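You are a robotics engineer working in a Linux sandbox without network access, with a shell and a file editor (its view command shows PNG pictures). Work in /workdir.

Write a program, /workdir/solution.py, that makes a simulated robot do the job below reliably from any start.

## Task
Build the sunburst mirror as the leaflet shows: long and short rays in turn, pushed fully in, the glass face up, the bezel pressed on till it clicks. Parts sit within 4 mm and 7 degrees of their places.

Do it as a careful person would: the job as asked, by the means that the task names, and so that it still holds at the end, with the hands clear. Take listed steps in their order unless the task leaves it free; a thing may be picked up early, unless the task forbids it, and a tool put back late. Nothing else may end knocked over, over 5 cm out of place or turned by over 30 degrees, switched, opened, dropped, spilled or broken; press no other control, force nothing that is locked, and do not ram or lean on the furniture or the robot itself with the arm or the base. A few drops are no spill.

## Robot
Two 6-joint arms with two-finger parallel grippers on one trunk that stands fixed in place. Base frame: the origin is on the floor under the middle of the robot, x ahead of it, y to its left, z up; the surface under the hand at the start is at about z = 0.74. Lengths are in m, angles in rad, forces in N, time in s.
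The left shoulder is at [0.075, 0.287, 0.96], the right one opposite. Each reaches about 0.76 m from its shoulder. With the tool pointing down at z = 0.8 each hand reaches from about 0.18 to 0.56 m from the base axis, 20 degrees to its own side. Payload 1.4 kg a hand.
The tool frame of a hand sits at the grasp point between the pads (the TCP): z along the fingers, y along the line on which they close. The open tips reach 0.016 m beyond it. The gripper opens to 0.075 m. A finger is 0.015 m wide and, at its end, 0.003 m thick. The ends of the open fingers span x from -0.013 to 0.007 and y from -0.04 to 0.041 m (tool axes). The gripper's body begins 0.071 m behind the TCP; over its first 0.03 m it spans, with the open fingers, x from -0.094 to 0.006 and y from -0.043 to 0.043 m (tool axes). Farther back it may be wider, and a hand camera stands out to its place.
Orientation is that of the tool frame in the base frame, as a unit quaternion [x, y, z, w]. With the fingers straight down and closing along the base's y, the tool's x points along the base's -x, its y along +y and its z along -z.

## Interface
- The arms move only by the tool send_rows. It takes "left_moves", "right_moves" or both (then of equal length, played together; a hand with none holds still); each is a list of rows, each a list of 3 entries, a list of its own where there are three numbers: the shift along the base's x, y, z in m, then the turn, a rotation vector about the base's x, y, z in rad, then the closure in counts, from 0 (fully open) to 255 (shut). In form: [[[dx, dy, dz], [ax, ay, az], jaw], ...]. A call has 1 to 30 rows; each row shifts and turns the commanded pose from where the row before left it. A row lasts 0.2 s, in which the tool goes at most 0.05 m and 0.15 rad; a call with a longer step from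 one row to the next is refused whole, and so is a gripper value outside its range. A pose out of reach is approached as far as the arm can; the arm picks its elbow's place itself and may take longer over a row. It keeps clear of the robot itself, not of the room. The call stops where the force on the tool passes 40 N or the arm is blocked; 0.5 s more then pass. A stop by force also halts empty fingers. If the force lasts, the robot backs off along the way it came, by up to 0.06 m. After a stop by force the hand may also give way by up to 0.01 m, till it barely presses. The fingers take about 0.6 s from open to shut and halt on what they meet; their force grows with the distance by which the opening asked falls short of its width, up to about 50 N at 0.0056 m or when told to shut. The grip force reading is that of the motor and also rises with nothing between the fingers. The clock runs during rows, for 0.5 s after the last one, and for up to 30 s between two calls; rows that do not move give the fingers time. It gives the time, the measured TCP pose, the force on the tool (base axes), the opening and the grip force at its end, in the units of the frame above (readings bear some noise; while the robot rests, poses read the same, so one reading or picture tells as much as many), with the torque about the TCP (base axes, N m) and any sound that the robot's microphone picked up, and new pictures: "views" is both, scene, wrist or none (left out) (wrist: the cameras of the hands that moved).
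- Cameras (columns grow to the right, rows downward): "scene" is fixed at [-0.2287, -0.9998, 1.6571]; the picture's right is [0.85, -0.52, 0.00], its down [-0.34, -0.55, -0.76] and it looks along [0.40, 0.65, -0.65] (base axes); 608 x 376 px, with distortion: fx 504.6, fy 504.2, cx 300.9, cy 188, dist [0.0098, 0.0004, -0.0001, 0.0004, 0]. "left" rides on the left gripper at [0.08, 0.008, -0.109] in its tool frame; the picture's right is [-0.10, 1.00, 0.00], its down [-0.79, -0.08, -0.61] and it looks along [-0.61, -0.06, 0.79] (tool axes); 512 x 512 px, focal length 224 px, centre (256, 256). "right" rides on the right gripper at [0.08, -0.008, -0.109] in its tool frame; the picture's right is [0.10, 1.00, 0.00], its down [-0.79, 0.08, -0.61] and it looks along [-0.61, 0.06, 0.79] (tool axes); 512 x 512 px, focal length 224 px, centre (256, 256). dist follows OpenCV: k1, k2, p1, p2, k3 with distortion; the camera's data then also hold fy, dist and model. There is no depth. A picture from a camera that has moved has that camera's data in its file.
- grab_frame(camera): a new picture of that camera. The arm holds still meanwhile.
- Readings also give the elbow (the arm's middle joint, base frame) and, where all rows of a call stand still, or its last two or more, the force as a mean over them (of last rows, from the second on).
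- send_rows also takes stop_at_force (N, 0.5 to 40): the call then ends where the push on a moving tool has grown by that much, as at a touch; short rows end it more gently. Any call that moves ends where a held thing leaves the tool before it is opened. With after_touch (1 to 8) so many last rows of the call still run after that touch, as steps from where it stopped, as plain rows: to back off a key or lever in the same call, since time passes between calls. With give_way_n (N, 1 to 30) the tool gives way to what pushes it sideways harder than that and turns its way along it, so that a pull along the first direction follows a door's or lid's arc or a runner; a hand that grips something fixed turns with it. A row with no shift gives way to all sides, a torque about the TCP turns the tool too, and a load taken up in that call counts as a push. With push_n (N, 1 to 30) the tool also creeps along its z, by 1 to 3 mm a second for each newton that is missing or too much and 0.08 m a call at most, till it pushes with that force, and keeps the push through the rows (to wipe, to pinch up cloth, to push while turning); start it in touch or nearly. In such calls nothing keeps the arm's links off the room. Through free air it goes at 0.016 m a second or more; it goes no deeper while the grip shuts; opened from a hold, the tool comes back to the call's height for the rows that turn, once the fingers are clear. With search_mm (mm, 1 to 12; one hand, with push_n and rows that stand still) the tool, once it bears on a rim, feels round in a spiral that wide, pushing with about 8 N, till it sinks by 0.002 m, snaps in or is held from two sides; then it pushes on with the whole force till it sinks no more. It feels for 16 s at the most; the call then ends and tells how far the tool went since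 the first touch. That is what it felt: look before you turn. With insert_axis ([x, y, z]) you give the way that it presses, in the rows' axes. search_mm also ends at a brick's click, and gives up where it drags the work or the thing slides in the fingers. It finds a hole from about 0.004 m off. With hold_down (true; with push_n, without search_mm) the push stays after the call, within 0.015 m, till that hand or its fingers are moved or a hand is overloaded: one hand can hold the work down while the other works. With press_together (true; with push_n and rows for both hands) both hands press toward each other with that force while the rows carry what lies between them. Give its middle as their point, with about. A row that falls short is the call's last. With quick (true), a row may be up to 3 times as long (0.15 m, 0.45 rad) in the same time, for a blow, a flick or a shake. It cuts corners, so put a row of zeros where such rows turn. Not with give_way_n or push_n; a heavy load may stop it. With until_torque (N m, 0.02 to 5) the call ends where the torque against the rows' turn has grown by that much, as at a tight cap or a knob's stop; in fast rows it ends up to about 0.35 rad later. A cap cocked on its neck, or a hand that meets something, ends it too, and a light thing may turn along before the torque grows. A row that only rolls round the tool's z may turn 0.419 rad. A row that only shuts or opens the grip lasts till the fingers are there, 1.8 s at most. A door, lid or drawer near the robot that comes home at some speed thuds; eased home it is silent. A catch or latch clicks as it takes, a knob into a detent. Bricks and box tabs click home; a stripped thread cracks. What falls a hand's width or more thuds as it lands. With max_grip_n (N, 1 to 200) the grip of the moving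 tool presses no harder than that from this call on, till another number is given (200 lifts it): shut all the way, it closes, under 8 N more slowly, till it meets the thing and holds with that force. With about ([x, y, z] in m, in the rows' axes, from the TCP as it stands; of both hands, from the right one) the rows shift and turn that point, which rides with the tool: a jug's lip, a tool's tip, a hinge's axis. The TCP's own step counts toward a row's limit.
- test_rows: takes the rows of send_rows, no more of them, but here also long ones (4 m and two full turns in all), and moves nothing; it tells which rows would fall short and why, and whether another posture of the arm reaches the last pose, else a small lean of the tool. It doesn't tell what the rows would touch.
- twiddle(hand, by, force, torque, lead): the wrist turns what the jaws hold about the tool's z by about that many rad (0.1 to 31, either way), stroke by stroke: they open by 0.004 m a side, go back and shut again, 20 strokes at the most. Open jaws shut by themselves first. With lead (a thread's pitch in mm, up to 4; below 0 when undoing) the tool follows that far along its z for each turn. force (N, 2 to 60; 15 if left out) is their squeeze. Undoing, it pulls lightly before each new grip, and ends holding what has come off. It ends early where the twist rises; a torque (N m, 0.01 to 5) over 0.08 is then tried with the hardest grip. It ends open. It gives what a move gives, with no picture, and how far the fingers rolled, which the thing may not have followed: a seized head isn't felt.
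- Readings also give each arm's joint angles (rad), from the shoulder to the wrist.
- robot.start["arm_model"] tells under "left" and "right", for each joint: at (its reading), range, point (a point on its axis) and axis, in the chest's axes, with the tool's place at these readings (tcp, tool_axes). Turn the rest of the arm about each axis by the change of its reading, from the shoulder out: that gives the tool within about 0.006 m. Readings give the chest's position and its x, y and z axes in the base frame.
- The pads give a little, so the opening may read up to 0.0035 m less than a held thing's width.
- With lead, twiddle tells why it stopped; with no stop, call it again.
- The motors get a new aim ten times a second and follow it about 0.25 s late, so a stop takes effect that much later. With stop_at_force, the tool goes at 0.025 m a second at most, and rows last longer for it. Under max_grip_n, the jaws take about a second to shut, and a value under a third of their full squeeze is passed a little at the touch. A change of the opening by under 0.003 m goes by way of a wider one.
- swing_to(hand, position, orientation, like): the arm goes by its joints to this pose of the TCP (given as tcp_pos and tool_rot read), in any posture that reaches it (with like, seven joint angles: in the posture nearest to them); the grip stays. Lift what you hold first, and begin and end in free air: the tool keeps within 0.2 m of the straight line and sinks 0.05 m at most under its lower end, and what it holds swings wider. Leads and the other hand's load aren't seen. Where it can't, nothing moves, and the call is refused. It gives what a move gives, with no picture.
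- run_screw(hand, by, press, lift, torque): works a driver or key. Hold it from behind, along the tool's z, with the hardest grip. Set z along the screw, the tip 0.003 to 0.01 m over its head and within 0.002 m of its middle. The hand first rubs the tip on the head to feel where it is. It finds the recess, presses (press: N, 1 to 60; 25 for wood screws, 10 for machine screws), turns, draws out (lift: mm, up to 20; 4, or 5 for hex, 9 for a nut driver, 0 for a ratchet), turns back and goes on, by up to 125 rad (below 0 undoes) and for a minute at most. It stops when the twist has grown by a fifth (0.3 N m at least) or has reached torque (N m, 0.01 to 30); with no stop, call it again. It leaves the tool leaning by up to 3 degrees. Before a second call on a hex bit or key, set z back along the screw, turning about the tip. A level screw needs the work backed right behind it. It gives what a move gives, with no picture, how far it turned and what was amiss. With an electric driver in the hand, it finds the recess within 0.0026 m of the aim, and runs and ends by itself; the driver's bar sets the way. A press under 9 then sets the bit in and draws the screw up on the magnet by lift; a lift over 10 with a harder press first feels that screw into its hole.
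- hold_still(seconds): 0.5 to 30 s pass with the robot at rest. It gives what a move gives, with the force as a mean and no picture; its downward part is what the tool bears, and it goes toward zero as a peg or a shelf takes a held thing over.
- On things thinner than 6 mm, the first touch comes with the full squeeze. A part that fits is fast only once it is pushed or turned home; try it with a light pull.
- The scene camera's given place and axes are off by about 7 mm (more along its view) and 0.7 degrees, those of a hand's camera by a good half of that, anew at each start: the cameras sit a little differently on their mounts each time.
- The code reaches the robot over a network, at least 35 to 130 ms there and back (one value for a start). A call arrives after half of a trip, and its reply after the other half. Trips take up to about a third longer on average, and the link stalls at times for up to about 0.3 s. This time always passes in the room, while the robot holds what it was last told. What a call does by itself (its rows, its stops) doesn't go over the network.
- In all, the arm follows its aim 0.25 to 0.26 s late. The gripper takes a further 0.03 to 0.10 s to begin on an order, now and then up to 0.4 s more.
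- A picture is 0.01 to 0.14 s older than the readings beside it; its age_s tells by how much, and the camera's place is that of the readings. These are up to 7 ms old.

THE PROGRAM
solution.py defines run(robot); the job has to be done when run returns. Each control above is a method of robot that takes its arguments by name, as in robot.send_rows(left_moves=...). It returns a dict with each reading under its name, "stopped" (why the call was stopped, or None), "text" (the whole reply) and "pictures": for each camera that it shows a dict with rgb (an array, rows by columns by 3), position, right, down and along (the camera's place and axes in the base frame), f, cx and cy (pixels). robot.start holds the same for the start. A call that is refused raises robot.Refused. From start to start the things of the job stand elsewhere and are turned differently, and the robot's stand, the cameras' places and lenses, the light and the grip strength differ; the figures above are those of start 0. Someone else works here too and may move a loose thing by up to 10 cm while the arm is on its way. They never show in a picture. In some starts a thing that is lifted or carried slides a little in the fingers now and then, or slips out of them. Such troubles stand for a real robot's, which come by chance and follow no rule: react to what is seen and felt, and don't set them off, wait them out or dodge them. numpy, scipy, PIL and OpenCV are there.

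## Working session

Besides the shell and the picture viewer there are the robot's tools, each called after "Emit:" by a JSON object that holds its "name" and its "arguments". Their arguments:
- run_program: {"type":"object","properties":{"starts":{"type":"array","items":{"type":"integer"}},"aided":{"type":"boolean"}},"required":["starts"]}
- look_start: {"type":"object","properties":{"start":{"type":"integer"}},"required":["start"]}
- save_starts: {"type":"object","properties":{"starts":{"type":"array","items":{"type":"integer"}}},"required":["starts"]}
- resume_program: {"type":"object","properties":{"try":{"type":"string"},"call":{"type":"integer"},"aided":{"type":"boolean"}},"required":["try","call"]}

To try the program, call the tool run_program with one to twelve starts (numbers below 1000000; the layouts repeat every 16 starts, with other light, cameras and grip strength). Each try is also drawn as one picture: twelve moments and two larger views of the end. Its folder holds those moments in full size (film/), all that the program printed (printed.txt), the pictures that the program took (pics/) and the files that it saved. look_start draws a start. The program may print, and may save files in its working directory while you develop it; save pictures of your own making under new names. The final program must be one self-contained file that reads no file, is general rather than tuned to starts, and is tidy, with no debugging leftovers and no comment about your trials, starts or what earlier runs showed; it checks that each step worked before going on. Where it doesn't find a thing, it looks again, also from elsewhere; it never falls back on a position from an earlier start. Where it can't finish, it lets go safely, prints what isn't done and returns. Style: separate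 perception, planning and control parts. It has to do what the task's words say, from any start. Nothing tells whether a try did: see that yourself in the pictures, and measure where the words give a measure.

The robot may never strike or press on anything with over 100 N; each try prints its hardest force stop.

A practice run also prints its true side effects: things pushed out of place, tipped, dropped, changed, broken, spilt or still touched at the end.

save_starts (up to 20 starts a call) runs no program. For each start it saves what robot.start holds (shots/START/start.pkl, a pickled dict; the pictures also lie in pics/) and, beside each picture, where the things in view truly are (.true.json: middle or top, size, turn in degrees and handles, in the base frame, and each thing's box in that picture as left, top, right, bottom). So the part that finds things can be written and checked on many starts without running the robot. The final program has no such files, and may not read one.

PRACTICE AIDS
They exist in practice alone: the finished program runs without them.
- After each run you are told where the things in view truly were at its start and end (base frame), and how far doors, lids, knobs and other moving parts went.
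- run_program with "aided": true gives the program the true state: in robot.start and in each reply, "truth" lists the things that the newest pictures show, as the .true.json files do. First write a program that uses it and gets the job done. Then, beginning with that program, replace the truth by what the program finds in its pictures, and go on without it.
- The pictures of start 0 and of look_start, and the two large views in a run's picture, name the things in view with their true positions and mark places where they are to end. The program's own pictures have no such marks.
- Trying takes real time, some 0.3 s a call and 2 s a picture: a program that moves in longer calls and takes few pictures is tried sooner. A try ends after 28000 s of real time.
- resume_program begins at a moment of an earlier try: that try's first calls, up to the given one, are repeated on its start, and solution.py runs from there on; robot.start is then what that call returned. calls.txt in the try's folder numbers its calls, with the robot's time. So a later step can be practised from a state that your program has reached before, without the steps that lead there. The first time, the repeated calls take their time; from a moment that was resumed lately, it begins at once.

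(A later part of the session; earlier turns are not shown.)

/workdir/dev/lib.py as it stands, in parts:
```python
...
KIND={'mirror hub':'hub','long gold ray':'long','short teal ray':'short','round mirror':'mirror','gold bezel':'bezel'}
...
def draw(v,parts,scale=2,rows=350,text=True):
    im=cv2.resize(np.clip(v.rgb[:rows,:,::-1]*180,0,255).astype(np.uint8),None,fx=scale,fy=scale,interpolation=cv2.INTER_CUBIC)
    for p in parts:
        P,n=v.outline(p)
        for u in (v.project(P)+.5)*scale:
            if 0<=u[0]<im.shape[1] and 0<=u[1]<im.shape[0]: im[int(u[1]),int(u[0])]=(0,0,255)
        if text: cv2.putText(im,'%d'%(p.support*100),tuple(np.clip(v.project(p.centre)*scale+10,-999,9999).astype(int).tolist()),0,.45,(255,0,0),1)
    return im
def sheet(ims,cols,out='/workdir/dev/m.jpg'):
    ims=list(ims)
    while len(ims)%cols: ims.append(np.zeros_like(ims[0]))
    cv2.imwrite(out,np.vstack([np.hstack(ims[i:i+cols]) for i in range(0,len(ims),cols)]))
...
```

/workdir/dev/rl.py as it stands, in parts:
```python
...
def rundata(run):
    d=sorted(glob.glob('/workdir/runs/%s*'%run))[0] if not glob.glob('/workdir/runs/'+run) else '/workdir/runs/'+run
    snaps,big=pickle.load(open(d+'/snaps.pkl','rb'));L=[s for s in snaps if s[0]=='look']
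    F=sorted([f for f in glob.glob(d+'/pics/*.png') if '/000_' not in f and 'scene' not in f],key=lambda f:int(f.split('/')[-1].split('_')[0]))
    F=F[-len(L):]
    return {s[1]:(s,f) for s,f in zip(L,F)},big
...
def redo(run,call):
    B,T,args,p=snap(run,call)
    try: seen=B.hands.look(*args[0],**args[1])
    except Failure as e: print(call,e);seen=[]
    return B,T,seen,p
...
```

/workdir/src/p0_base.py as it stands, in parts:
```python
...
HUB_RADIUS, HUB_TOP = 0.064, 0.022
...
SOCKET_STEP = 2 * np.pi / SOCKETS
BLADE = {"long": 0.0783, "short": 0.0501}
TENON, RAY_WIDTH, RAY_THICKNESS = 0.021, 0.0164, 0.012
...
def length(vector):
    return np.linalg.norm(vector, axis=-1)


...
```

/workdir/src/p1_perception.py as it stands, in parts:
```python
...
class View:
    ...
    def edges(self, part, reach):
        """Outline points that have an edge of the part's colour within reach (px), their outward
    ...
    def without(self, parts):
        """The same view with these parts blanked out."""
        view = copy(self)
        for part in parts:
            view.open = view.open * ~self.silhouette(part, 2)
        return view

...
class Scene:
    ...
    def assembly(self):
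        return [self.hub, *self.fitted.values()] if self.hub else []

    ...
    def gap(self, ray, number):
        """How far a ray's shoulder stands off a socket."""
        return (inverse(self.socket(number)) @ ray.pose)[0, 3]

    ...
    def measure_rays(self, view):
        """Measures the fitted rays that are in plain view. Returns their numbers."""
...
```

Emit:
{"name": "run_program", "arguments": {"starts": [32,35,37,41,44,47], "aided": true}}

```text
start 32: the program ran to its end; ended at 1559 s after 746 calls; force stops 0; side effects: none; picture: runs/034_start32/film.png
truly, at the start (base frame, m): mirror hub middle [0.374, 0.16, 0.752], turned -14.0 degrees; long gold ray middle [0.571, 0.092, 0.746], turned -98.0 degrees; short teal ray middle [0.444, 0.03, 0.746], turned 65.0 degrees; long gold ray middle [0.544, -0.121, 0.746], turned -114.0 degrees; short teal ray middle [0.46, -0.28, 0.746], turned -21.0 degrees; long gold ray middle [0.358, -0.133, 0.746], turned -138.0 degrees; short teal ray middle [0.471, -0.086, 0.746], turned 113.0 degrees; long gold ray middle [0.347, 0.318, 0.746], turned -159.0 degrees; short teal ray middle [0.334, -0.025, 0.746], turned 10.0 degrees; long gold ray middle [0.515, 0.107, 0.746], turned 71.0 degrees; short teal ray middle [0.299, -0.299, 0.746], turned 12.0 degrees; long gold ray middle [0.517, 0.325, 0.746], turned 172.0 degrees; short teal ray middle [0.461, -0.394, 0.746], turned -38.0 degrees; round mirror middle [0.427, 0.41, 0.747], turned -8.0 degrees; gold bezel middle [0.331, -0.506, 0.752], turned -23.0 degrees; leaflet middle [0.678, -0.047, 0.887], turned -89.0 degrees
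truly, at the end (base frame, m): mirror hub middle [0.38, -0.006, 0.752], turned -27.0 degrees; long gold ray middle [0.374, 0.086, 0.75], turned 94.0 degrees; short teal ray middle [0.416, 0.064, 0.75], turned 63.0 degrees; long gold ray middle [0.459, 0.046, 0.75], turned 34.0 degrees; short teal ray middle [0.344, -0.078, 0.75], turned -117.0 degrees; long gold ray middle [0.384, -0.099, 0.75], turned -87.0 degrees; short teal ray middle [0.423, -0.073, 0.75], turned -56.0 degrees; long gold ray middle [0.297, 0.036, 0.75], turned 153.0 degrees; short teal ray middle [0.46, -0.002, 0.75], turned 4.0 degrees; long gold ray middle [0.302, -0.057, 0.75], turned -148.0 degrees; short teal ray middle [0.301, -0.01, 0.75], turned -178.0 degrees; long gold ray middle [0.463, -0.05, 0.75], turned -28.0 degrees; short teal ray middle [0.337, 0.06, 0.75], turned 123.0 degrees; round mirror middle [0.38, -0.007, 0.769], turned -64.0 degrees; gold bezel middle [0.38, -0.006, 0.775], turned 39.0 degrees; stopper pack middle [0.335, 0.51, 0.75], turned -95.0 degrees
truly, parts that move: brown mailer right inner wall turns from 90 (shut) to 0 (open) degrees: -0 at the start, -0 to -0 on the way, -0 at the end
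The sunburst mirror is built.
real [1298.  289.] calls 746 failures 1

start 35: the program ran to its end; ended at 1923 s after 949 calls; force stops 0; side effects: none; picture: runs/034_start35/film.png
truly, at the start (base frame, m): mirror hub middle [0.312, -0.063, 0.752], turned -25.0 degrees; long gold ray middle [0.266, 0.198, 0.746], turned -25.0 degrees; short teal ray middle [0.248, -0.241, 0.746], turned 68.0 degrees; long gold ray middle [0.404, 0.114, 0.746], turned -5.0 degrees; short teal ray middle [0.373, -0.344, 0.746], turned -7.0 degrees; long gold ray middle [0.42, 0.27, 0.746], turned 85.0 degrees; short teal ray middle [0.49, -0.111, 0.746], turned -26.0 degrees; long gold ray middle [0.491, 0.178, 0.746], turned -8.0 degrees; short teal ray middle [0.587, -0.268, 0.746], turned 56.0 degrees; long gold ray middle [0.371, 0.461, 0.746], turned 107.0 degrees; short teal ray middle [0.474, -0.367, 0.746], turned -38.0 degrees; long gold ray middle [0.285, 0.107, 0.746], turned -156.0 degrees; short teal ray middle [0.37, 0.166, 0.746], turned -176.0 degrees; round mirror middle [0.449, 0.041, 0.747], turned -71.0 degrees; gold bezel middle [0.429, -0.242, 0.752], turned -83.0 degrees; oak table top middle [0.35, -0.6, 0.796], turned -90.0 degrees
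truly, at the end (base frame, m): mirror hub middle [0.372, 0.005, 0.752], turned -33.0 degrees; long gold ray middle [0.294, 0.055, 0.75], turned 147.0 degrees; short teal ray middle [0.328, -0.062, 0.75], turned -124.0 degrees; long gold ray middle [0.368, -0.089, 0.75], turned -92.0 degrees; short teal ray middle [0.292, 0.008, 0.75], turned 178.0 degrees; long gold ray middle [0.376, 0.099, 0.75], turned 88.0 degrees; short teal ray middle [0.336, 0.075, 0.75], turned 117.0 degrees; long gold ray middle [0.458, 0.048, 0.75], turned 26.0 degrees; short teal ray middle [0.408, -0.065, 0.75], turned -63.0 degrees; long gold ray middle [0.45, -0.046, 0.75], turned -32.0 degrees; short teal ray middle [0.414, 0.072, 0.75], turned 59.0 degrees; long gold ray middle [0.288, -0.038, 0.75], turned -154.0 degrees; short teal ray middle [0.451, 0.001, 0.75], turned -3.0 degrees; round mirror middle [0.332, -0.198, 0.747], turned -131.0 degrees; gold bezel middle [0.429, -0.242, 0.752], turned -83.0 degrees; stopper pack middle [0.285, 0.56, 0.75], turned -95.0 degrees
truly, parts that move: brown mailer right inner wall turns from 90 (shut) to 0 (open) degrees: -0 at the start, -0 to -0 on the way, -0 at the end
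Stopped: no short ray can be found.
Not done: fitting 1 of the rays; checking that the rays are fully in; laying the mirror in; pressing the bezel on.
real [1519.  441.] calls 949 failures 7

start 37: the program ran to its end; ended at 2066 s after 985 calls; force stops 0; side effects: none; picture: runs/034_start37/film.png
truly, at the start (base frame, m): mirror hub middle [0.53, 0.081, 0.752], turned -1.0 degrees; long gold ray middle [0.31, 0.406, 0.746], turned -86.0 degrees; short teal ray middle [0.435, -0.029, 0.746], turned -171.0 degrees; long gold ray middle [0.295, 0.305, 0.746], turned 10.0 degrees; short teal ray middle [0.381, 0.041, 0.746], turned -119.0 degrees; long gold ray middle [0.48, 0.212, 0.746], turned -51.0 degrees; short teal ray middle [0.59, -0.305, 0.746], turned -179.0 degrees; long gold ray middle [0.41, 0.374, 0.746], turned -78.0 degrees; short teal ray middle [0.413, -0.115, 0.746], turned -9.0 degrees; long gold ray middle [0.52, -0.138, 0.746], turned -64.0 degrees; short teal ray middle [0.458, -0.351, 0.746], turned 112.0 degrees; long gold ray middle [0.301, 0.082, 0.746], turned -52.0 degrees; short teal ray middle [0.682, -0.286, 0.746], turned 165.0 degrees; round mirror middle [0.519, 0.345, 0.747], turned -86.0 degrees; gold bezel middle [0.353, -0.362, 0.752], turned -153.0 degrees; stopper pack middle [0.335, 0.56, 0.75], turned -95.0 degrees
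truly, at the end (base frame, m): mirror hub middle [0.371, -0.011, 0.752], turned 32.0 degrees; long gold ray middle [0.453, -0.055, 0.75], turned -29.0 degrees; short teal ray middle [0.413, -0.077, 0.75], turned -59.0 degrees; long gold ray middle [0.293, -0.061, 0.75], turned -147.0 degrees; short teal ray middle [0.408, 0.059, 0.75], turned 63.0 degrees; long gold ray middle [0.289, 0.032, 0.75], turned 153.0 degrees; short teal ray middle [0.292, -0.013, 0.75], turned -178.0 degrees; long gold ray middle [0.374, -0.104, 0.75], turned -89.0 degrees; short teal ray middle [0.451, -0.008, 0.75], turned 2.0 degrees; long gold ray middle [0.449, 0.039, 0.75], turned 32.0 degrees; short teal ray middle [0.334, -0.081, 0.75], turned -117.0 degrees; long gold ray middle [0.367, 0.083, 0.75], turned 93.0 degrees; short teal ray middle [0.328, 0.057, 0.75], turned 122.0 degrees; round mirror middle [0.519, 0.345, 0.747], turned -86.0 degrees; gold bezel middle [0.353, -0.362, 0.752], turned -153.0 degrees; stopper pack middle [0.335, 0.56, 0.75], turned -95.0 degrees
truly, parts that move: brown mailer right inner wall turns from 90 (shut) to 0 (open) degrees: -0 at the start, -0 to -0 on the way, -0 at the end
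Stopped: no short ray can be found.
Not done: fitting 1 of the rays; checking that the rays are fully in; laying the mirror in; pressing the bezel on.
real [1528.  436.] calls 985 failures 9

start 41: the program ran to its end; ended at 2008 s after 1000 calls; force stops 0; side effects: mailer leaflet was pushed out of place; pressed on wallx+ with the arm or base; picture: runs/034_start41/film.png
truly, at the start (base frame, m): mirror hub middle [0.397, -0.019, 0.752], turned 14.0 degrees; long gold ray middle [0.276, 0.002, 0.746], turned 98.0 degrees; short teal ray middle [0.376, -0.425, 0.746], turned -76.0 degrees; long gold ray middle [0.193, -0.026, 0.746], turned -76.0 degrees; short teal ray middle [0.24, -0.15, 0.746], turned 143.0 degrees; long gold ray middle [0.199, 0.335, 0.746], turned 27.0 degrees; short teal ray middle [0.28, -0.28, 0.746], turned -79.0 degrees; long gold ray middle [0.432, 0.451, 0.746], turned 33.0 degrees; short teal ray middle [0.397, -0.191, 0.746], turned -27.0 degrees; long gold ray middle [0.26, 0.145, 0.746], turned -5.0 degrees; short teal ray middle [0.546, -0.328, 0.746], turned 144.0 degrees; long gold ray middle [0.422, 0.204, 0.746], turned 124.0 degrees; short teal ray middle [0.333, -0.244, 0.746], turned -82.0 degrees; round mirror middle [0.333, 0.261, 0.747], turned -172.0 degrees; gold bezel middle [0.281, -0.436, 0.752], turned -118.0 degrees; leaflet middle [0.559, -0.005, 0.887], turned -92.0 degrees
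truly, at the end (base frame, m): mirror hub middle [0.368, 0.356, 0.752], turned -118.0 degrees; long gold ray middle [0.324, 0.271, 0.75], turned -117.0 degrees; short teal ray middle [0.439, 0.319, 0.75], turned -27.0 degrees; long gold ray middle [0.336, -0.22, 0.746], turned -47.0 degrees; short teal ray middle [0.301, 0.313, 0.75], turned -147.0 degrees; long gold ray middle [0.317, 0.437, 0.75], turned 122.0 degrees; short teal ray middle [0.365, 0.436, 0.75], turned 92.0 degrees; long gold ray middle [0.419, 0.276, 0.75], turned -58.0 degrees; short teal ray middle [0.435, 0.399, 0.75], turned 34.0 degrees; long gold ray middle [0.461, 0.36, 0.75], turned 4.0 degrees; short teal ray middle [0.372, 0.277, 0.75], turned -87.0 degrees; long gold ray middle [0.411, 0.439, 0.75], turned 63.0 degrees; short teal ray middle [0.295, 0.394, 0.75], turned 152.0 degrees; round mirror middle [0.367, 0.356, 0.769], turned 76.0 degrees; gold bezel middle [0.368, 0.356, 0.775], turned -114.0 degrees; leaflet middle [0.572, 0.572, 0.887], turned -90.0 degrees
truly, parts that move: brown mailer right inner wall turns from 90 (shut) to 0 (open) degrees: -0 at the start, -0 to -0 on the way, -0 at the end; brown mailer right wall top turns from 90 (shut) to 0 (open) degrees: -0 at the start, -0 to -0 on the way, -0 at the end; brown mailer right outer wall turns from 90 (shut) to 0 (open) degrees: -0 at the start, -0 to -0 on the way, -0 at the end; brown mailer right back ear turns from 90 (shut) to 0 (open) degrees: 0 at the start, 0 to 0 on the way, 0 at the end
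Stopped: an arm cannot reach [0.448, 0.316, 0.794].
Not done: fitting 1 of the rays; checking that the rays are fully in.
real [1627.  418.] calls 1000 failures 20

start 44: the program ran to its end; ended at 2123 s after 974 calls; force stops 0; side effects: none; picture: runs/034_start44/film.png
truly, at the start (base frame, m): mirror hub middle [0.548, 0.107, 0.752], turned 152.0 degrees; long gold ray middle [0.435, 0.271, 0.746], turned 38.0 degrees; short teal ray middle [0.407, 0.071, 0.746], turned 64.0 degrees; long gold ray middle [0.561, 0.234, 0.746], turned 20.0 degrees; short teal ray middle [0.404, -0.299, 0.746], turned 88.0 degrees; long gold ray middle [0.436, 0.411, 0.746], turned -71.0 degrees; short teal ray middle [0.343, 0.091, 0.746], turned 86.0 degrees; long gold ray middle [0.492, 0.564, 0.746], turned 79.0 degrees; short teal ray middle [0.655, -0.201, 0.746], turned 85.0 degrees; long gold ray middle [0.571, 0.362, 0.746], turned 143.0 degrees; short teal ray middle [0.48, -0.099, 0.746], turned -82.0 degrees; long gold ray middle [0.393, 0.554, 0.746], turned 48.0 degrees; short teal ray middle [0.576, -0.029, 0.746], turned -171.0 degrees; round mirror middle [0.565, 0.528, 0.747], turned -150.0 degrees; gold bezel middle [0.506, -0.235, 0.752], turned 0.0 degrees; oak table top middle [0.45, -0.5, 0.796], turned -90.0 degrees
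truly, at the end (base frame, m): mirror hub middle [0.408, 0.002, 0.752], turned 89.0 degrees; long gold ray middle [0.489, -0.047, 0.75], turned -32.0 degrees; short teal ray middle [0.488, 0.001, 0.75], turned -1.0 degrees; long gold ray middle [0.407, -0.092, 0.75], turned -91.0 degrees; short teal ray middle [0.328, 0.002, 0.75], turned -179.0 degrees; long gold ray middle [0.327, -0.044, 0.75], turned -150.0 degrees; short teal ray middle [0.449, 0.07, 0.75], turned 59.0 degrees; long gold ray middle [0.489, 0.048, 0.75], turned 29.0 degrees; short teal ray middle [0.447, -0.066, 0.75], turned -60.0 degrees; long gold ray middle [0.328, 0.049, 0.75], turned 150.0 degrees; short teal ray middle [0.369, 0.071, 0.75], turned 120.0 degrees; long gold ray middle [0.408, 0.095, 0.75], turned 91.0 degrees; short teal ray middle [0.368, -0.067, 0.75], turned -120.0 degrees; round mirror middle [0.565, 0.528, 0.747], turned -150.0 degrees; gold bezel middle [0.506, -0.235, 0.752], turned 0.0 degrees; oak table top middle [0.45, -0.5, 0.796], turned -90.0 degrees
truly, parts that move: brown mailer right inner wall turns from 90 (shut) to 0 (open) degrees: -0 at the start, -0 to -0 on the way, -0 at the end
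Stopped: no short ray can be found.
Not done: fitting 1 of the rays; checking that the rays are fully in; laying the mirror in; pressing the bezel on.
real [1619.  492.] calls 974 failures 8

start 47: the program ran to its end; ended at 2019 s after 986 calls; force stops 0; side effects: none; picture: runs/034_start47/film.png
truly, at the start (base frame, m): mirror hub middle [0.503, 0.073, 0.752], turned -73.0 degrees; long gold ray middle [0.395, 0.387, 0.746], turned -123.0 degrees; short teal ray middle [0.366, -0.26, 0.746], turned -178.0 degrees; long gold ray middle [0.347, 0.276, 0.746], turned 31.0 degrees; short teal ray middle [0.419, -0.177, 0.746], turned 138.0 degrees; long gold ray middle [0.457, 0.528, 0.746], turned -166.0 degrees; short teal ray middle [0.557, -0.073, 0.746], turned 43.0 degrees; long gold ray middle [0.633, 0.229, 0.746], turned -96.0 degrees; short teal ray middle [0.335, -0.107, 0.746], turned 85.0 degrees; long gold ray middle [0.436, 0.19, 0.746], turned -2.0 degrees; short teal ray middle [0.338, 0.096, 0.746], turned 153.0 degrees; long gold ray middle [0.626, 0.108, 0.746], turned -113.0 degrees; short teal ray middle [0.482, -0.362, 0.746], turned 173.0 degrees; round mirror middle [0.543, 0.422, 0.747], turned 81.0 degrees; gold bezel middle [0.52, -0.211, 0.752], turned -84.0 degrees; oak table top middle [0.45, -0.55, 0.796], turned -90.0 degrees
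truly, at the end (base frame, m): mirror hub middle [0.419, -0.001, 0.752], turned -33.0 degrees; long gold ray middle [0.335, -0.043, 0.75], turned -153.0 degrees; short teal ray middle [0.339, 0.002, 0.75], turned 179.0 degrees; long gold ray middle [0.34, 0.05, 0.75], turned 147.0 degrees; short teal ray middle [0.375, -0.068, 0.75], turned -124.0 degrees; long gold ray middle [0.501, 0.043, 0.75], turned 28.0 degrees; short teal ray middle [0.461, 0.066, 0.75], turned 58.0 degrees; long gold ray middle [0.414, -0.094, 0.75], turned -94.0 degrees; short teal ray middle [0.382, 0.069, 0.75], turned 119.0 degrees; long gold ray middle [0.422, 0.093, 0.75], turned 89.0 degrees; short teal ray middle [0.498, -0.004, 0.75], turned -3.0 degrees; long gold ray middle [0.497, -0.05, 0.75], turned -32.0 degrees; short teal ray middle [0.455, -0.07, 0.75], turned -63.0 degrees; round mirror middle [0.543, 0.422, 0.747], turned 81.0 degrees; gold bezel middle [0.5, -0.236, 0.752], turned -82.0 degrees; oak table top middle [0.45, -0.55, 0.796], turned -90.0 degrees
truly, parts that move: brown mailer right inner wall turns from 90 (shut) to 0 (open) degrees: -0 at the start, -0 to -0 on the way, -0 at the end
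Stopped: no short ray can be found.
Not done: fitting 1 of the rays; checking that the rays are fully in; laying the mirror in; pressing the bezel on.
real [1577.  461.] calls 986 failures 8
```

```bash
cd /workdir; cat > dev/f <<'E'
#!/bin/bash
for d in /workdir/runs/$1*; do echo "== $(basename $d) enter $(grep -c enter_socket $d/log.txt) miss $(grep -c '= False' $d/log.txt)"; grep "FAILURE\|STOPPED\|HEARD\|inspect_rays\|reseat\|fit_mirror\|fit_bezel\|look_around" $d/log.txt | sed 's/  */ /g; s/FAILURE the //; s/ as it should be//' | cut -d' ' -f2,4- | cut -c1-90 | paste -sd'|'; done
E
chmod +x dev/f; dev/f 034
```

```text
== 034_start32 enter 12 miss 0
148 long ray is not where it was w=50.0|589 inspect_rays|598 reseat_ray 6|609 reseat_ray 8|625 reseat_ray 10|638 inspect_rays|647 reseat_ray 4|655 inspect_rays|665 fit_mirror|697 fit_bezel|735 HEARD snap|737 inspect_rays
== 034_start35 enter 12 miss 0
540 inspect_rays|546 reseat_ray 6|556 look_around|612 FAILURE no short ray can be found w=75.0|614 look_around|668 FAILURE no short ray can be found w=75.0|670 look_around|724 FAILURE no short ray can be found w=75.0|726 look_around|780 FAILURE no short ray can be found w=75.0|782 look_around|836 FAILURE no short ray can be found w=75.0|838 look_around|892 FAILURE no short ray can be found w=75.0|894 look_around|948 FAILURE no short ray can be found w=75.0
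== 034_start37 enter 12 miss 0
29 FAILURE no arm reaches the hub w=75.0|65 short ray is not where it was w=49.9|565 inspect_rays|571 reseat_ray 4|581 reseat_ray 6|592 look_around|648 FAILURE no short ray can be found w=74.7|650 look_around|704 FAILURE no short ray can be found w=74.7|706 look_around|760 FAILURE no short ray can be found w=74.7|762 look_around|816 FAILURE no short ray can be found w=74.7|818 look_around|872 FAILURE no short ray can be found w=74.7|874 look_around|928 FAILURE no short ray can be found w=74.7|930 look_around|984 FAILURE no short ray can be found w=74.7
== 034_start41 enter 13 miss 0
61 left arm stopped: left hand out of reach, approached as far as the arm can w=30.0|336 short ray is not where it was w=50.0|338 look_around|382 short ray is not where it was w=50.0|384 look_around|533 short ray is not where it was w=50.0|535 look_around|576 inspect_rays|585 reseat_ray 8|594 inspect_rays|604 fit_mirror|641 fit_bezel|680 HEARD snap|681 inspect_rays|689 look_around|725 hub has moved w=16.2|729 look_around|783 look_around|840 long ray is not in the fingers w=0.0|874 hub is not where it was w=74.5|876 look_around|880 short ray is not where it was w=49.7|882 look_around|936 short ray is not where it was w=49.7|938 look_around|996 STOPPED stopped in row 10 (left hand): the arm was blocked (forearm on something outsi|997 left arm stopped: stopped in row 10 (left hand): the arm was blocked (forearm on somet|999 STOPPED stopped in row 5 (left hand): the arm was blocked (forearm on something outsid|2008 arm stopped: stopped in row 5 (left hand): the arm was blocked (forearm on something |2008 an arm cannot reach [0.448, 0.316, 0.794] w=27.8|2008 an arm cannot reach [0.448, 0.316, 0.794] w=27.8|2008 an arm cannot reach [0.448, 0.316, 0.794] w=27.8|2008 an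 arm cannot reach [0.448, 0.316, 0.794] w=27.8|2008 an arm cannot reach [0.448, 0.316, 0.794] w=27.8|2008 an arm cannot reach [0.448, 0.316, 0.794] w=27.8|2008 an arm cannot reach [0.448, 0.316, 0.794] w=27.8|2008 an arm cannot reach [0.448, 0.316, 0.794] w=27.8|2008 an arm cannot reach [0.448, 0.316, 0.794] w=27.8
== 034_start44 enter 12 miss 0
226 look_around|531 short ray is not where it was w=50.0|566 inspect_rays|572 reseat_ray 6|581 look_around|637 FAILURE no short ray can be found w=75.0|639 look_around|693 FAILURE no short ray can be found w=75.0|695 look_around|749 FAILURE no short ray can be found w=75.0|751 look_around|805 FAILURE no short ray can be found w=75.0|807 look_around|861 FAILURE no short ray can be found w=75.0|863 look_around|917 FAILURE no short ray can be found w=75.0|919 look_around|973 FAILURE no short ray can be found w=75.0
== 034_start47 enter 12 miss 0
181 long ray is not in the fingers w=0.0|589 inspect_rays|595 look_around|649 FAILURE no short ray can be found w=74.5|651 look_around|705 FAILURE no short ray can be found w=74.5|707 look_around|761 FAILURE no short ray can be found w=74.5|763 look_around|817 FAILURE no short ray can be found w=74.5|819 look_around|873 FAILURE no short ray can be found w=74.5|875 look_around|929 FAILURE no short ray can be found w=74.5|931 look_around|985 FAILURE no short ray can be found w=74.5
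```

View /workdir/runs/034_start41/film.png

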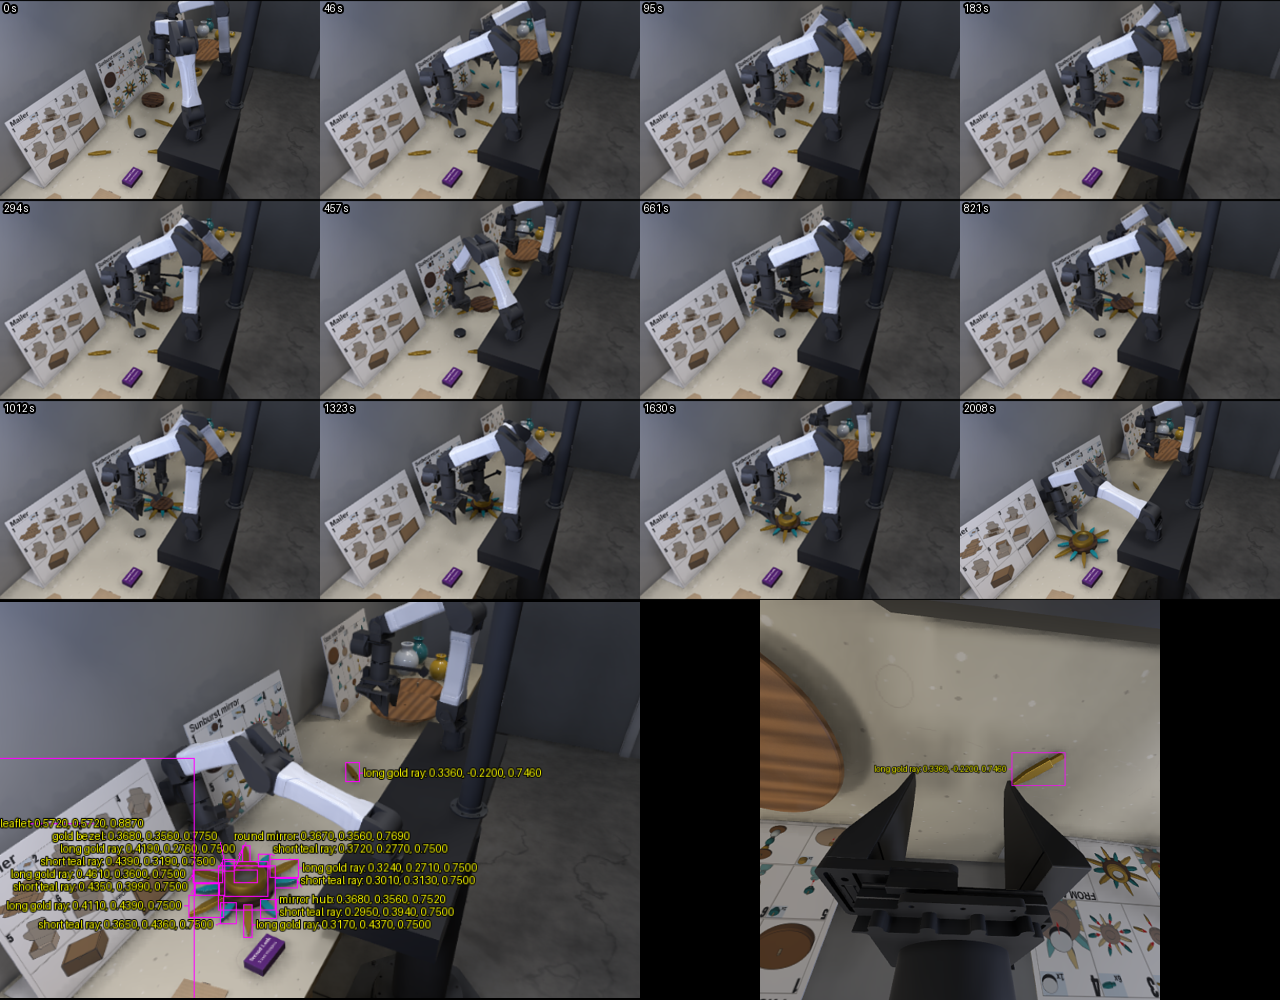

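```bash
cd /workdir/dev; cat > q3.py <<'E'
from rl import *
for run in sys.argv[1:]:
  L,_=rundata(run);G={}
  log={int(l.split()[0]):float(l.split()[1]) for l in open('/workdir/runs/%s/log.txt'%run) if l.strip()}
  for n in L:
    T=L[n][0][3];th=[t for t in T if t['name']=='mirror hub']
    if not th: continue
    h=np.array(th[0]['centre'][:2])
    for t in T:
        k=KIND.get(t['name'])
        if k in BLADE and t['centre'][2]>.748 and t['centre'][2]<.753:
            d=np.array(t['centre'][:2])-h;g=length(d)-HUB_RADIUS-(BLADE[k]-TENON)/2
            if g<.008: G.setdefault(int(round((np.arctan2(d[1],d[0])-np.radians(th[0]['yaw']))/SOCKET_STEP))%12,{}).setdefault(int(log.get(n,0)//120),[]).append(g*1e3)
  print(run)
  for s in G: print('%2d'%s,' '.join('%4.1f'%np.median(G[s][b]) if b in G[s] else '    ' for b in range(1,18)))
E
python3 q3.py 034_start35 034_start32; ./v 034_start35 540 556; python3 rl.py 034_start35 3 1.0 0,0,512,350 542 545 034_start41:683 685 688 034_start32:591
```

```text
034_start35
 2       0.4  0.4  2.4  2.4  2.2  3.1  2.6  3.5  3.5  3.5  3.5  3.5  3.5  3.5  3.5     
 4       0.4  1.4  2.2  1.4  1.3  1.4  1.4  1.4  1.4  1.4  1.4  1.4  1.4  1.4  1.4     
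 6            1.4  1.4  1.2  1.4  1.2  3.1 -0.0 -0.0 -0.0 -0.0 -0.0 -0.0 -0.0 -0.0     
 8                 0.4  1.4  1.4  0.7  1.3  1.7  1.7  1.7  1.7  1.7  1.7  1.7  1.7     
10                 1.4  1.3  0.9  1.2  1.4  1.4  1.4  1.4  1.4  1.4  1.4  1.4  1.4     
 0                     -0.2 -0.6  0.4 -0.0  0.5  0.5  0.5  0.5  0.5  0.5  0.5  0.5     
 1                     -0.3  0.2  0.5 -0.5  0.6  0.6  0.6  0.6  0.6  0.6  0.6  0.6     
 9                           0.5  0.1  1.6  1.6  1.6  1.6  1.6  1.6  1.6  1.6  1.6     
 7                           0.6  0.5  1.5  1.5  1.5  1.5  1.5  1.5  1.5  1.5  1.5     
 5                                0.5  0.7  0.2  0.2  0.2  0.2  0.2  0.2  0.2  0.2     
 3                                0.9  0.5  0.5  0.5  0.5  0.5  0.5  0.5  0.5  0.5     
11                                     0.2  0.2  0.2  0.2  0.2  0.2  0.2  0.2  0.2     
034_start32
10       0.8  0.4  0.6  1.4  2.2  1.5  1.7  2.4  2.4 -0.6  0.5                         
 4            0.4  0.5  0.5  0.4  1.4  2.6  2.5  2.4  0.5 -0.5                         
 6                 0.4  0.8  0.4  0.8  1.4  1.4  1.1  0.8  0.4                         
 8                 0.5  0.8  0.9  0.8  0.8  1.7  2.0 -0.0  0.5                         
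 0                     -0.1  0.8  0.6  0.4  1.4  1.3  0.8  1.3                         
 2                           0.8  1.1  1.7  2.2  2.2  2.5  1.9                         
 1                          -0.3  0.5  0.6  1.5  1.5  1.6  1.5                         
11                                0.5 -0.3  0.6  1.1  0.2  1.1                         
 9                                     0.6  0.6  1.5  1.1  1.9                         
 7                                    -0.1  0.5  0.5  0.5  0.6                         
 5                                          0.5  0.5  1.1  0.2                         
 3                                              -0.3  1.1  0.2                         
 540 1048 inspect_rays
 543 1054 look r z86.1 off(-3.4 0.0 0.0) w75.0 hubmove[0.4 1.3]/-0.4 err[-10 -1]/-0.5
 546 1062 look l z81.2 off(-2.2 -0.0 0.0) w75.0 hubmove[-2.2 -0.9]/-0.2 err[-13 -2]/-0.7
 546 1062 reseat_ray 6
 546 1062 take long@[279 55]/147 right c0.5 [9 0 -4][0 0 0] ->[306 38]/147
 550 1074 look r z57.7 off(-3.2 0.0 0.0) w50.0 PARTS14 hubmove[3.3 1.3]/0.2 err[-9 -0]/-0.5
 551 1076 trim x0 [0.3 0.6 1.7] [-0.5 -0.1 -0.2]
 553 1079 push_home long@[282 56]/147 6
 555 1082 look r z7.2 off(-3.9 0.0 -0.0) w16.0 PARTS14 hubmove[1.6 0.5]/0.1 err[-8 0]/0.6 sup0.92 slid[-0.1 -0.2 0.0] end[-21.0 -0.4 0.4][-0.3 -0.4 -0.9] gap-0.0/T-0.0 heldz11.8/T11 tilt1
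 556 1083 fit_ray short
 556 1083 look_aroundTraceback (most recent call last):
  File "/workdir/dev/rl.py", line 28, in <module>
    B,T,seen,p=redo(run,n);v=B.hands.view
               ~~~~^^^^^^^
  File "/workdir/dev/rl.py", line 16, in redo
    B,T,args,p=snap(run,call)
               ~~~~^^^^^^^^^^
  File "/workdir/dev/rl.py", line 12, in snap
    L,big=rundata(run);s,f=L[call];B=_loads(s[2],None,_loads(big));j=json.load(open(f[:-3]+'json'))
                           ~^^^^^^
KeyError: 542
```

```bash
cd /workdir/dev; ./v 034_start41 604 690 | cut -c1-170; cat > q4.py <<'E'
from rl import *
import re
ims=[]
for d in sorted(glob.glob('/workdir/runs/%s*'%sys.argv[1])):
  run=d.split('/')[-1];on=False
  for l in open(d+'/log.txt'):
    if 'inspect_rays' in l: on=True;print(run[4:],l.split()[0])
    elif ' = ' in l: on=False
    elif on and 'look' in l:
        n=int(l.split()[0]);B,T,seen,p=redo(run,n);sc=B.scene;v=B.hands.view
        m=sc.measure_rays(v);h=np.array([t for t in T if t['name']=='mirror hub'][0]['centre'][:2]);o=''
        for k in range(12):
            if k not in sc.fitted: continue
            r=sc.fitted[k];t=[t for t in T if KIND.get(t['name'])==r.kind and length(t['centre'][:2]-h-(r.xy-sc.hub.xy))<.02]
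            tg=(length(t[0]['centre'][:2]-h)-HUB_RADIUS-(BLADE[r.kind]-TENON)/2)*1e3 if t else 9.9
            v.without([sc.hub]).edges(r,3)
            o+=' %4.1f/%4.1f'%(sc.gap(r,k)*1e3,tg) if k in m else '  [%2.0f %2.0f] '%(r.shown*99,r.support*99)
        print(o);ims.append(draw(v,sc.assembly(),1,350,False))
sheet([ims[int(i)] for i in sys.argv[2:]],3)
E
python3 q4.py 034 0 1 8 9 16 17
```

```text
 604 1200 look r z88.6 off(-3.6 0.0 0.0) w74.8 hubmove[-0.7 0.4]/0.2 err[-5 5]/1.0
 604 1200 fit_mirror
 604 1200 stack mirror [0.006]
 604 1200 take mirror@[325 266]/0 left c0.0 [0 0 5][-15 0 0] ->[324 8]/-29
 607 1207 look l z63.5 off(-0.1 -0.0 0.0) w74.5
 608 1209 trim x0 [0.8 0.7 0.0] [-0.0 -0.4 0.0]
 613 1218 look l z53.6 off(-3.6 0.1 0.2) w56.2 hubmove[0.5 -0.4]/-0.3 err[-4 5]/0.7 sup0.69 slid[-3.6 0.6 -1.5] rel[-3.8 3.1]/T[-3 2] heldz47.6/T46 tilt1
 615 1222 look l z33.9 off(-4.3 0.1 0.3) w56.2 hubmove[-0.3 -2.1]/-0.4 err[-5 3]/0.3 sup0.65 slid[-0.0 0.0 0.0] rel[2.3 2.3]/T[3 1] heldz27.8/T26 tilt4
 617 1225 trim x2 [0.3 -0.2 0.7] [0.1 -0.1 -1.7]
 618 1226 look l z33.9 off(-3.9 0.0 0.3) w56.2 hubmove[-0.3 0.5]/0.2 err[-5 3]/0.5 sup0.75 slid[-0.0 0.0 0.0] rel[0.1 -0.3]/T[1 -2] heldz27.8/T26 tilt4
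 618 1226 trim x0 [-0.2 0.2 0.2] [0.1 -0.1 -1.5]
 621 1230 trim x3 [-2.2 1.0 -2.6] [-0.0 -0.1 0.8]
 622 1232 settle_mirror
 625 1237 look l z80.7 off(-4.9 0.3 0.0) w75.1 hubmove[2.1 2.4]/0.4 err[-3 6]/0.9
 627 1241 trim x1 [-0.8 0.5 0.5] [-0.2 0.2 0.4]
 634 1256 look l z82.4 off(-3.9 0.0 0.2) w75.1 hubmove[-1.1 -1.7]/-0.2 err[-4 4]/0.7
 637 1261 trim x2 [0.2 -0.4 0.5] [-0.4 -0.0 -0.0]
 641 1269 fit_bezel
 641 1269 stack bezel [0.018, 0.008]
 641 1269 take bezel@[281 -438]/0 right c0.0 [14 33 16][-30 0 0] ->[325 7]/86
 645 1277 look r z80.9 off(2.4 0.1 -0.1) w49.7
 646 1279 trim x0 [0.9 1.2 0.4] [-0.1 -0.3 0.5]
 651 1291 look r z63.1 off(-2.7 -0.1 0.1) w21.9 hubmove[2.5 -1.0]/-0.5 err[-1 3]/0.2 sup0.84 slid[-0.3 -0.1 0.5] rel[-5.3 3.6]/T[-5 4] heldz47.5/T49 tilt1
 653 1293 look r z53.6 off(-4.5 -0.1 0.1) w21.9 hubmove[-1.9 1.7]/-0.1 err[-3 4]/0.1 sup0.80 slid[0.0 0.0 0.0] rel[0.1 -2.1]/T[0 -1] heldz38.0/T42 tilt2
 656 1298 trim x3 [-0.0 -0.1 0.9] [0.2 -0.6 -2.6]
 657 1299 look r z53.3 off(-5.7 -0.1 0.1) w21.9 hubmove[-0.2 -0.7]/0.3 err[-4 4]/0.4 sup0.81 slid[0.0 0.0 0.0] rel[0.5 1.3]/T[0 2] heldz38.4/T44 tilt3
 660 1304 trim x3 [-0.2 0.1 0.9] [0.5 -0.3 0.7]
 661 1304 look r z53.8 off(-5.8 -0.1 0.1) w21.9 hubmove[0.8 0.6]/-0.1 err[-3 4]/0.3 sup0.82 slid[0.0 0.0 0.0] rel[-0.8 -0.4]/T[-1 2] heldz39.0/T44 tilt3
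 662 1306 trim x1 [-0.1 0.1 0.6] [0.5 -0.3 -0.0]
 663 1307 look r z53.4 off(-6.7 -0.1 0.1) w21.9 hubmove[0.5 -0.5]/-0.4 err[-2 4]/-0.0 sup0.82 slid[0.0 0.0 0.0] rel[-0.4 0.5]/T[0 2] heldz38.5/T44 tilt3
 665 1310 trim x2 [0.1 0.1 1.4] [-0.1 -1.2 -1.5]
 666 1311 look r z42.6 off(-7.7 -0.1 0.1) w21.9 hubmove[-0.8 -1.0]/0.3 err[-3 3]/0.3 sup0.81 slid[0.0 0.0 0.0] rel[0.9 0.8]/T[1 2] heldz27.6/T35 tilt4
 669 1316 trim x3 [0.3 -0.2 1.6] [0.0 -1.1 2.5]
 670 1317 look r z44.9 off(-6.5 -0.1 0.1) w21.9 hubmove[0.2 0.7]/-0.5 err[-3 4]/-0.2 sup0.81 slid[0.0 0.0 0.0] rel[-0.0 -0.4]/T[0 1] heldz30.1/T36 tilt4
 670 1317 trim x0 [0.4 0.0 -0.1] [0.1 -1.0 2.0]
 672 1320 trim x2 [-0.4 0.0 -0.8] [-1.1 -1.2 -3.1]
 677 1327 look r z79.1 off(-2.9 -0.1 0.1) w65.9 hubmove[-2.2 0.5]/1.1 err[-5 4]/0.9
 680 1332 HEARD snap
 681 1335 fit_rays
 681 1335 inspect_rays
 683 1340 look r z93.1 off(-2.6 0.0 0.0) w74.8 hubmove[0.7 1.2]/-0.0 err[-4 5]/0.9
 686 1351 look l z96.4 off(-3.8 0.0 -0.0) w75.1 hubmove[0.9 -0.5]/-0.0 err[-4 5]/0.9
 689 1360 look l z87.3 off(-3.8 -0.0 0.0) w75.1 hubmove[-1.2 -1.5]/-0.4 err[-5 3]/0.5
 689 1360 fit_ray short
 689 1360 look_around
start32 589
  [66 77]   [41 98]   0.7/ 2.2  [73 86]   [ 6 49]   [69 93]   2.8/ 1.3  0.6/ 0.5  2.4/ 2.2  1.1/ 1.5  2.7/ 2.4  0.7/ 1.1
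  [ 1 19]   0.6/ 1.5  1.3/ 2.2  [72 90]   [70 90]   [73 96]   3.7/ 1.3  [74 99]   1.9/ 2.2  [21 95]   [ 0  0]   [ 0  0] 
 -1.3/ 0.4  [17 99]   1.5/ 2.2 -0.6/-0.3  2.5/ 2.4  0.8/ 0.5  3.1/ 1.3  0.7/ 0.5  3.3/ 2.2  1.0/ 1.5  [ 1 10]   [73 94] 
start32 638
  [68 94]   [44 99]   0.3/ 1.9  [72 96]   [ 6 40]   [72 92]   0.8/ 0.4  0.6/ 0.6  1.0/-0.0  1.7/ 1.1  0.6/ 0.4  0.6/ 1.1
  [ 0  0]   0.8/ 1.5  2.0/ 1.9  [69 99]   [66 98]   0.7/ 0.2  0.9/ 0.4  [73 99]   0.4/-0.0  [13 99]   [ 0  0]   [ 0  0] 
 -1.9/ 1.3  [15 89]   1.3/ 1.9 -0.1/ 0.2  2.5/ 2.4  1.0/ 0.2  1.8/ 0.4  1.0/ 0.6  1.3/-0.0  0.8/ 1.1  [ 2 18]   [72 94] 
start32 655
 -1.6/ 0.8  [ 8 49]   1.9/ 2.5 -0.4/ 1.1  0.4/ 0.5  0.7/ 1.1  2.1/ 0.8  1.2/ 0.5  0.5/-0.0  1.0/ 1.1  [ 5 40]   [73 91] 
  [ 1 20]   0.4/ 1.6  1.4/ 2.5  [69 99]  -1.0/ 0.5  [73 96]   1.2/ 0.8  [74 97]   0.5/-0.0  [17 97]   [ 0  0]   [ 0  0] 
  [62 95]   [44 98]   0.2/ 2.5  [72 95]   [ 5 40]   [66 98]   1.3/ 0.8  0.7/ 0.5  0.9/-0.0  1.4/ 1.1  0.2/-0.6  0.4/ 0.2
start32 737
 -1.0/ 1.3  [17 99]   2.2/ 1.9 -0.0/ 0.2  0.9/-0.5  1.2/ 0.2  2.0/ 0.4  1.2/ 0.6  0.9/ 0.5  1.2/ 1.9  [ 2 20]   [70 95] 
  [ 2 39]   0.6/ 1.5  1.6/ 1.9  [72 96]  -1.2/-0.5  [74 98]   2.4/ 0.4  [74 99]   0.5/ 0.5  [19 99]   [ 0  0]   [ 0  0] 
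  [63 98]   [48 99]   0.5/ 1.9  [72 95]   [ 3 30]   [69 92]   1.1/ 0.4  0.4/ 0.6  1.0/ 0.5  1.3/ 1.9  0.4/ 0.4  0.4/ 1.1
start35 540
 -1.2/-0.0  [12 67]   2.7/ 2.6  0.0/-0.9  1.6/ 1.4  0.6/ 0.6  2.8/ 2.5  1.4/ 1.5  1.8/ 1.7  [66 85]   [ 8 69]   [73 91] 
 -0.3/-0.0  [13 79]   1.3/ 2.6  [72 95]   [ 4 30]   0.4/ 0.6  2.7/ 2.5  1.8/ 1.5  2.9/ 1.7  1.2/ 1.6  1.5/ 1.4 -0.4/ 0.2
start37 565
 -2.1/-0.0  [73 89]   [ 7 59]   [67 98]   4.0/ 3.1  0.9/ 0.5  4.0/ 2.5  1.0/ 0.6  0.7/ 0.4  0.0/-0.9  [72 79]   [23 91] 
 -0.5/-0.0  0.2/ 0.2  1.4/ 1.4  1.6/ 1.9  3.9/ 3.1  0.8/ 0.5  2.3/ 2.5  [67 93]   [12 99]   [71 94]  -1.1/ 0.4  [ 3 20] 
start41 576
  0.5/ 2.2  [30 97]   [69 92]  -0.1/ 1.1  0.6/ 1.5  0.7/ 1.1  1.9/ 1.4  1.8/ 1.6  3.0/ 1.3  [72 96]   [ 3 30]   [70 90] 
  2.3/ 2.2  0.1/ 0.6  [60 99]   [52 95]   [42 98]  -0.2/ 1.1 -0.2/ 1.4  [76 92]   [38 98]   [69 96]  -0.6/ 0.5  [73 96] 
  2.5/ 2.2  [12 69]   1.0/ 1.7  [72 96]   [10 88]   [70 97]  -0.7/ 1.4  0.6/ 1.6  2.1/ 1.3  1.2/ 0.8  1.4/ 0.5  0.0/ 0.2
start41 594
  2.7/ 2.2  [18 99]   0.2/ 1.7  [72 95]   [ 6 49]   0.0/ 1.1  0.1/ 1.4  1.0/ 1.6  0.8/-0.5  1.7/ 1.1  1.4/ 0.5  0.3/ 0.2
  2.8/ 2.2  0.4/ 0.6  [61 98]   [53 97]   [42 99]  -0.0/ 1.1 -0.7/ 1.4  [74 96]   [37 99]   [72 92]   0.4/ 0.5  [73 95] 
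 -0.2/ 2.2  [29 96]   [69 91]   0.3/ 1.1  0.6/ 1.5  0.9/ 1.1  1.5/ 1.4  1.9/ 1.6  1.6/-0.5  [72 94]   [ 2 20]   [72 89] 
start41 681
  0.0/ 2.2  [31 95]   [67 93]   [74 99]   1.3/ 1.5  1.2/ 1.1  2.1/ 1.4  1.9/ 1.6  1.2/-0.5  [73 98]   [ 4 29]   [73 95] 
  3.3/ 2.2  0.5/ 0.6  [68 96]   [59 95]   [47 97]   0.2/ 1.1 -0.2/ 1.4  [77 95]   [35 98]   [72 95]   1.1/ 0.5  [71 92] 
  2.8/ 2.2  [13 78]   0.8/ 1.7  [73 95]   [ 9 79]   [73 98]   0.2/ 1.4  1.0/ 1.6  0.8/-0.5  1.2/ 1.1  1.4/ 0.5  0.0/ 0.2
start44 566
  [ 3 30]   [73 89]  -0.2/ 1.7  [12 67]  -0.4/ 0.0  0.2/-0.5  3.1/ 1.4  1.7/ 0.7  2.3/ 0.1  2.0/ 2.4  1.3/ 1.4  [72 94] 
  1.8/ 1.4  0.6/ 0.2  [72 97]   [18 89]  -0.4/ 0.0  [73 93]   [ 8 67]   [59 91]   0.9/ 0.1  1.7/ 2.4  1.7/ 1.4  1.6/ 1.7
start47 589
 -0.8/-0.5  [23 92]   [69 92]  -0.4/ 0.5  0.4/ 1.4  0.2/ 0.6  1.4/ 1.4  0.5/ 1.5  2.3/ 1.3  [66 83]   [ 6 49]   [72 92] 
  1.7/-0.5  [ 3 19]  -1.5/ 0.4  [72 95]   [14 98]   [62 95]  -0.2/ 1.4  0.7/ 1.5  1.9/ 1.3  2.0/ 1.6  1.9/ 0.5  0.7/-0.7
```

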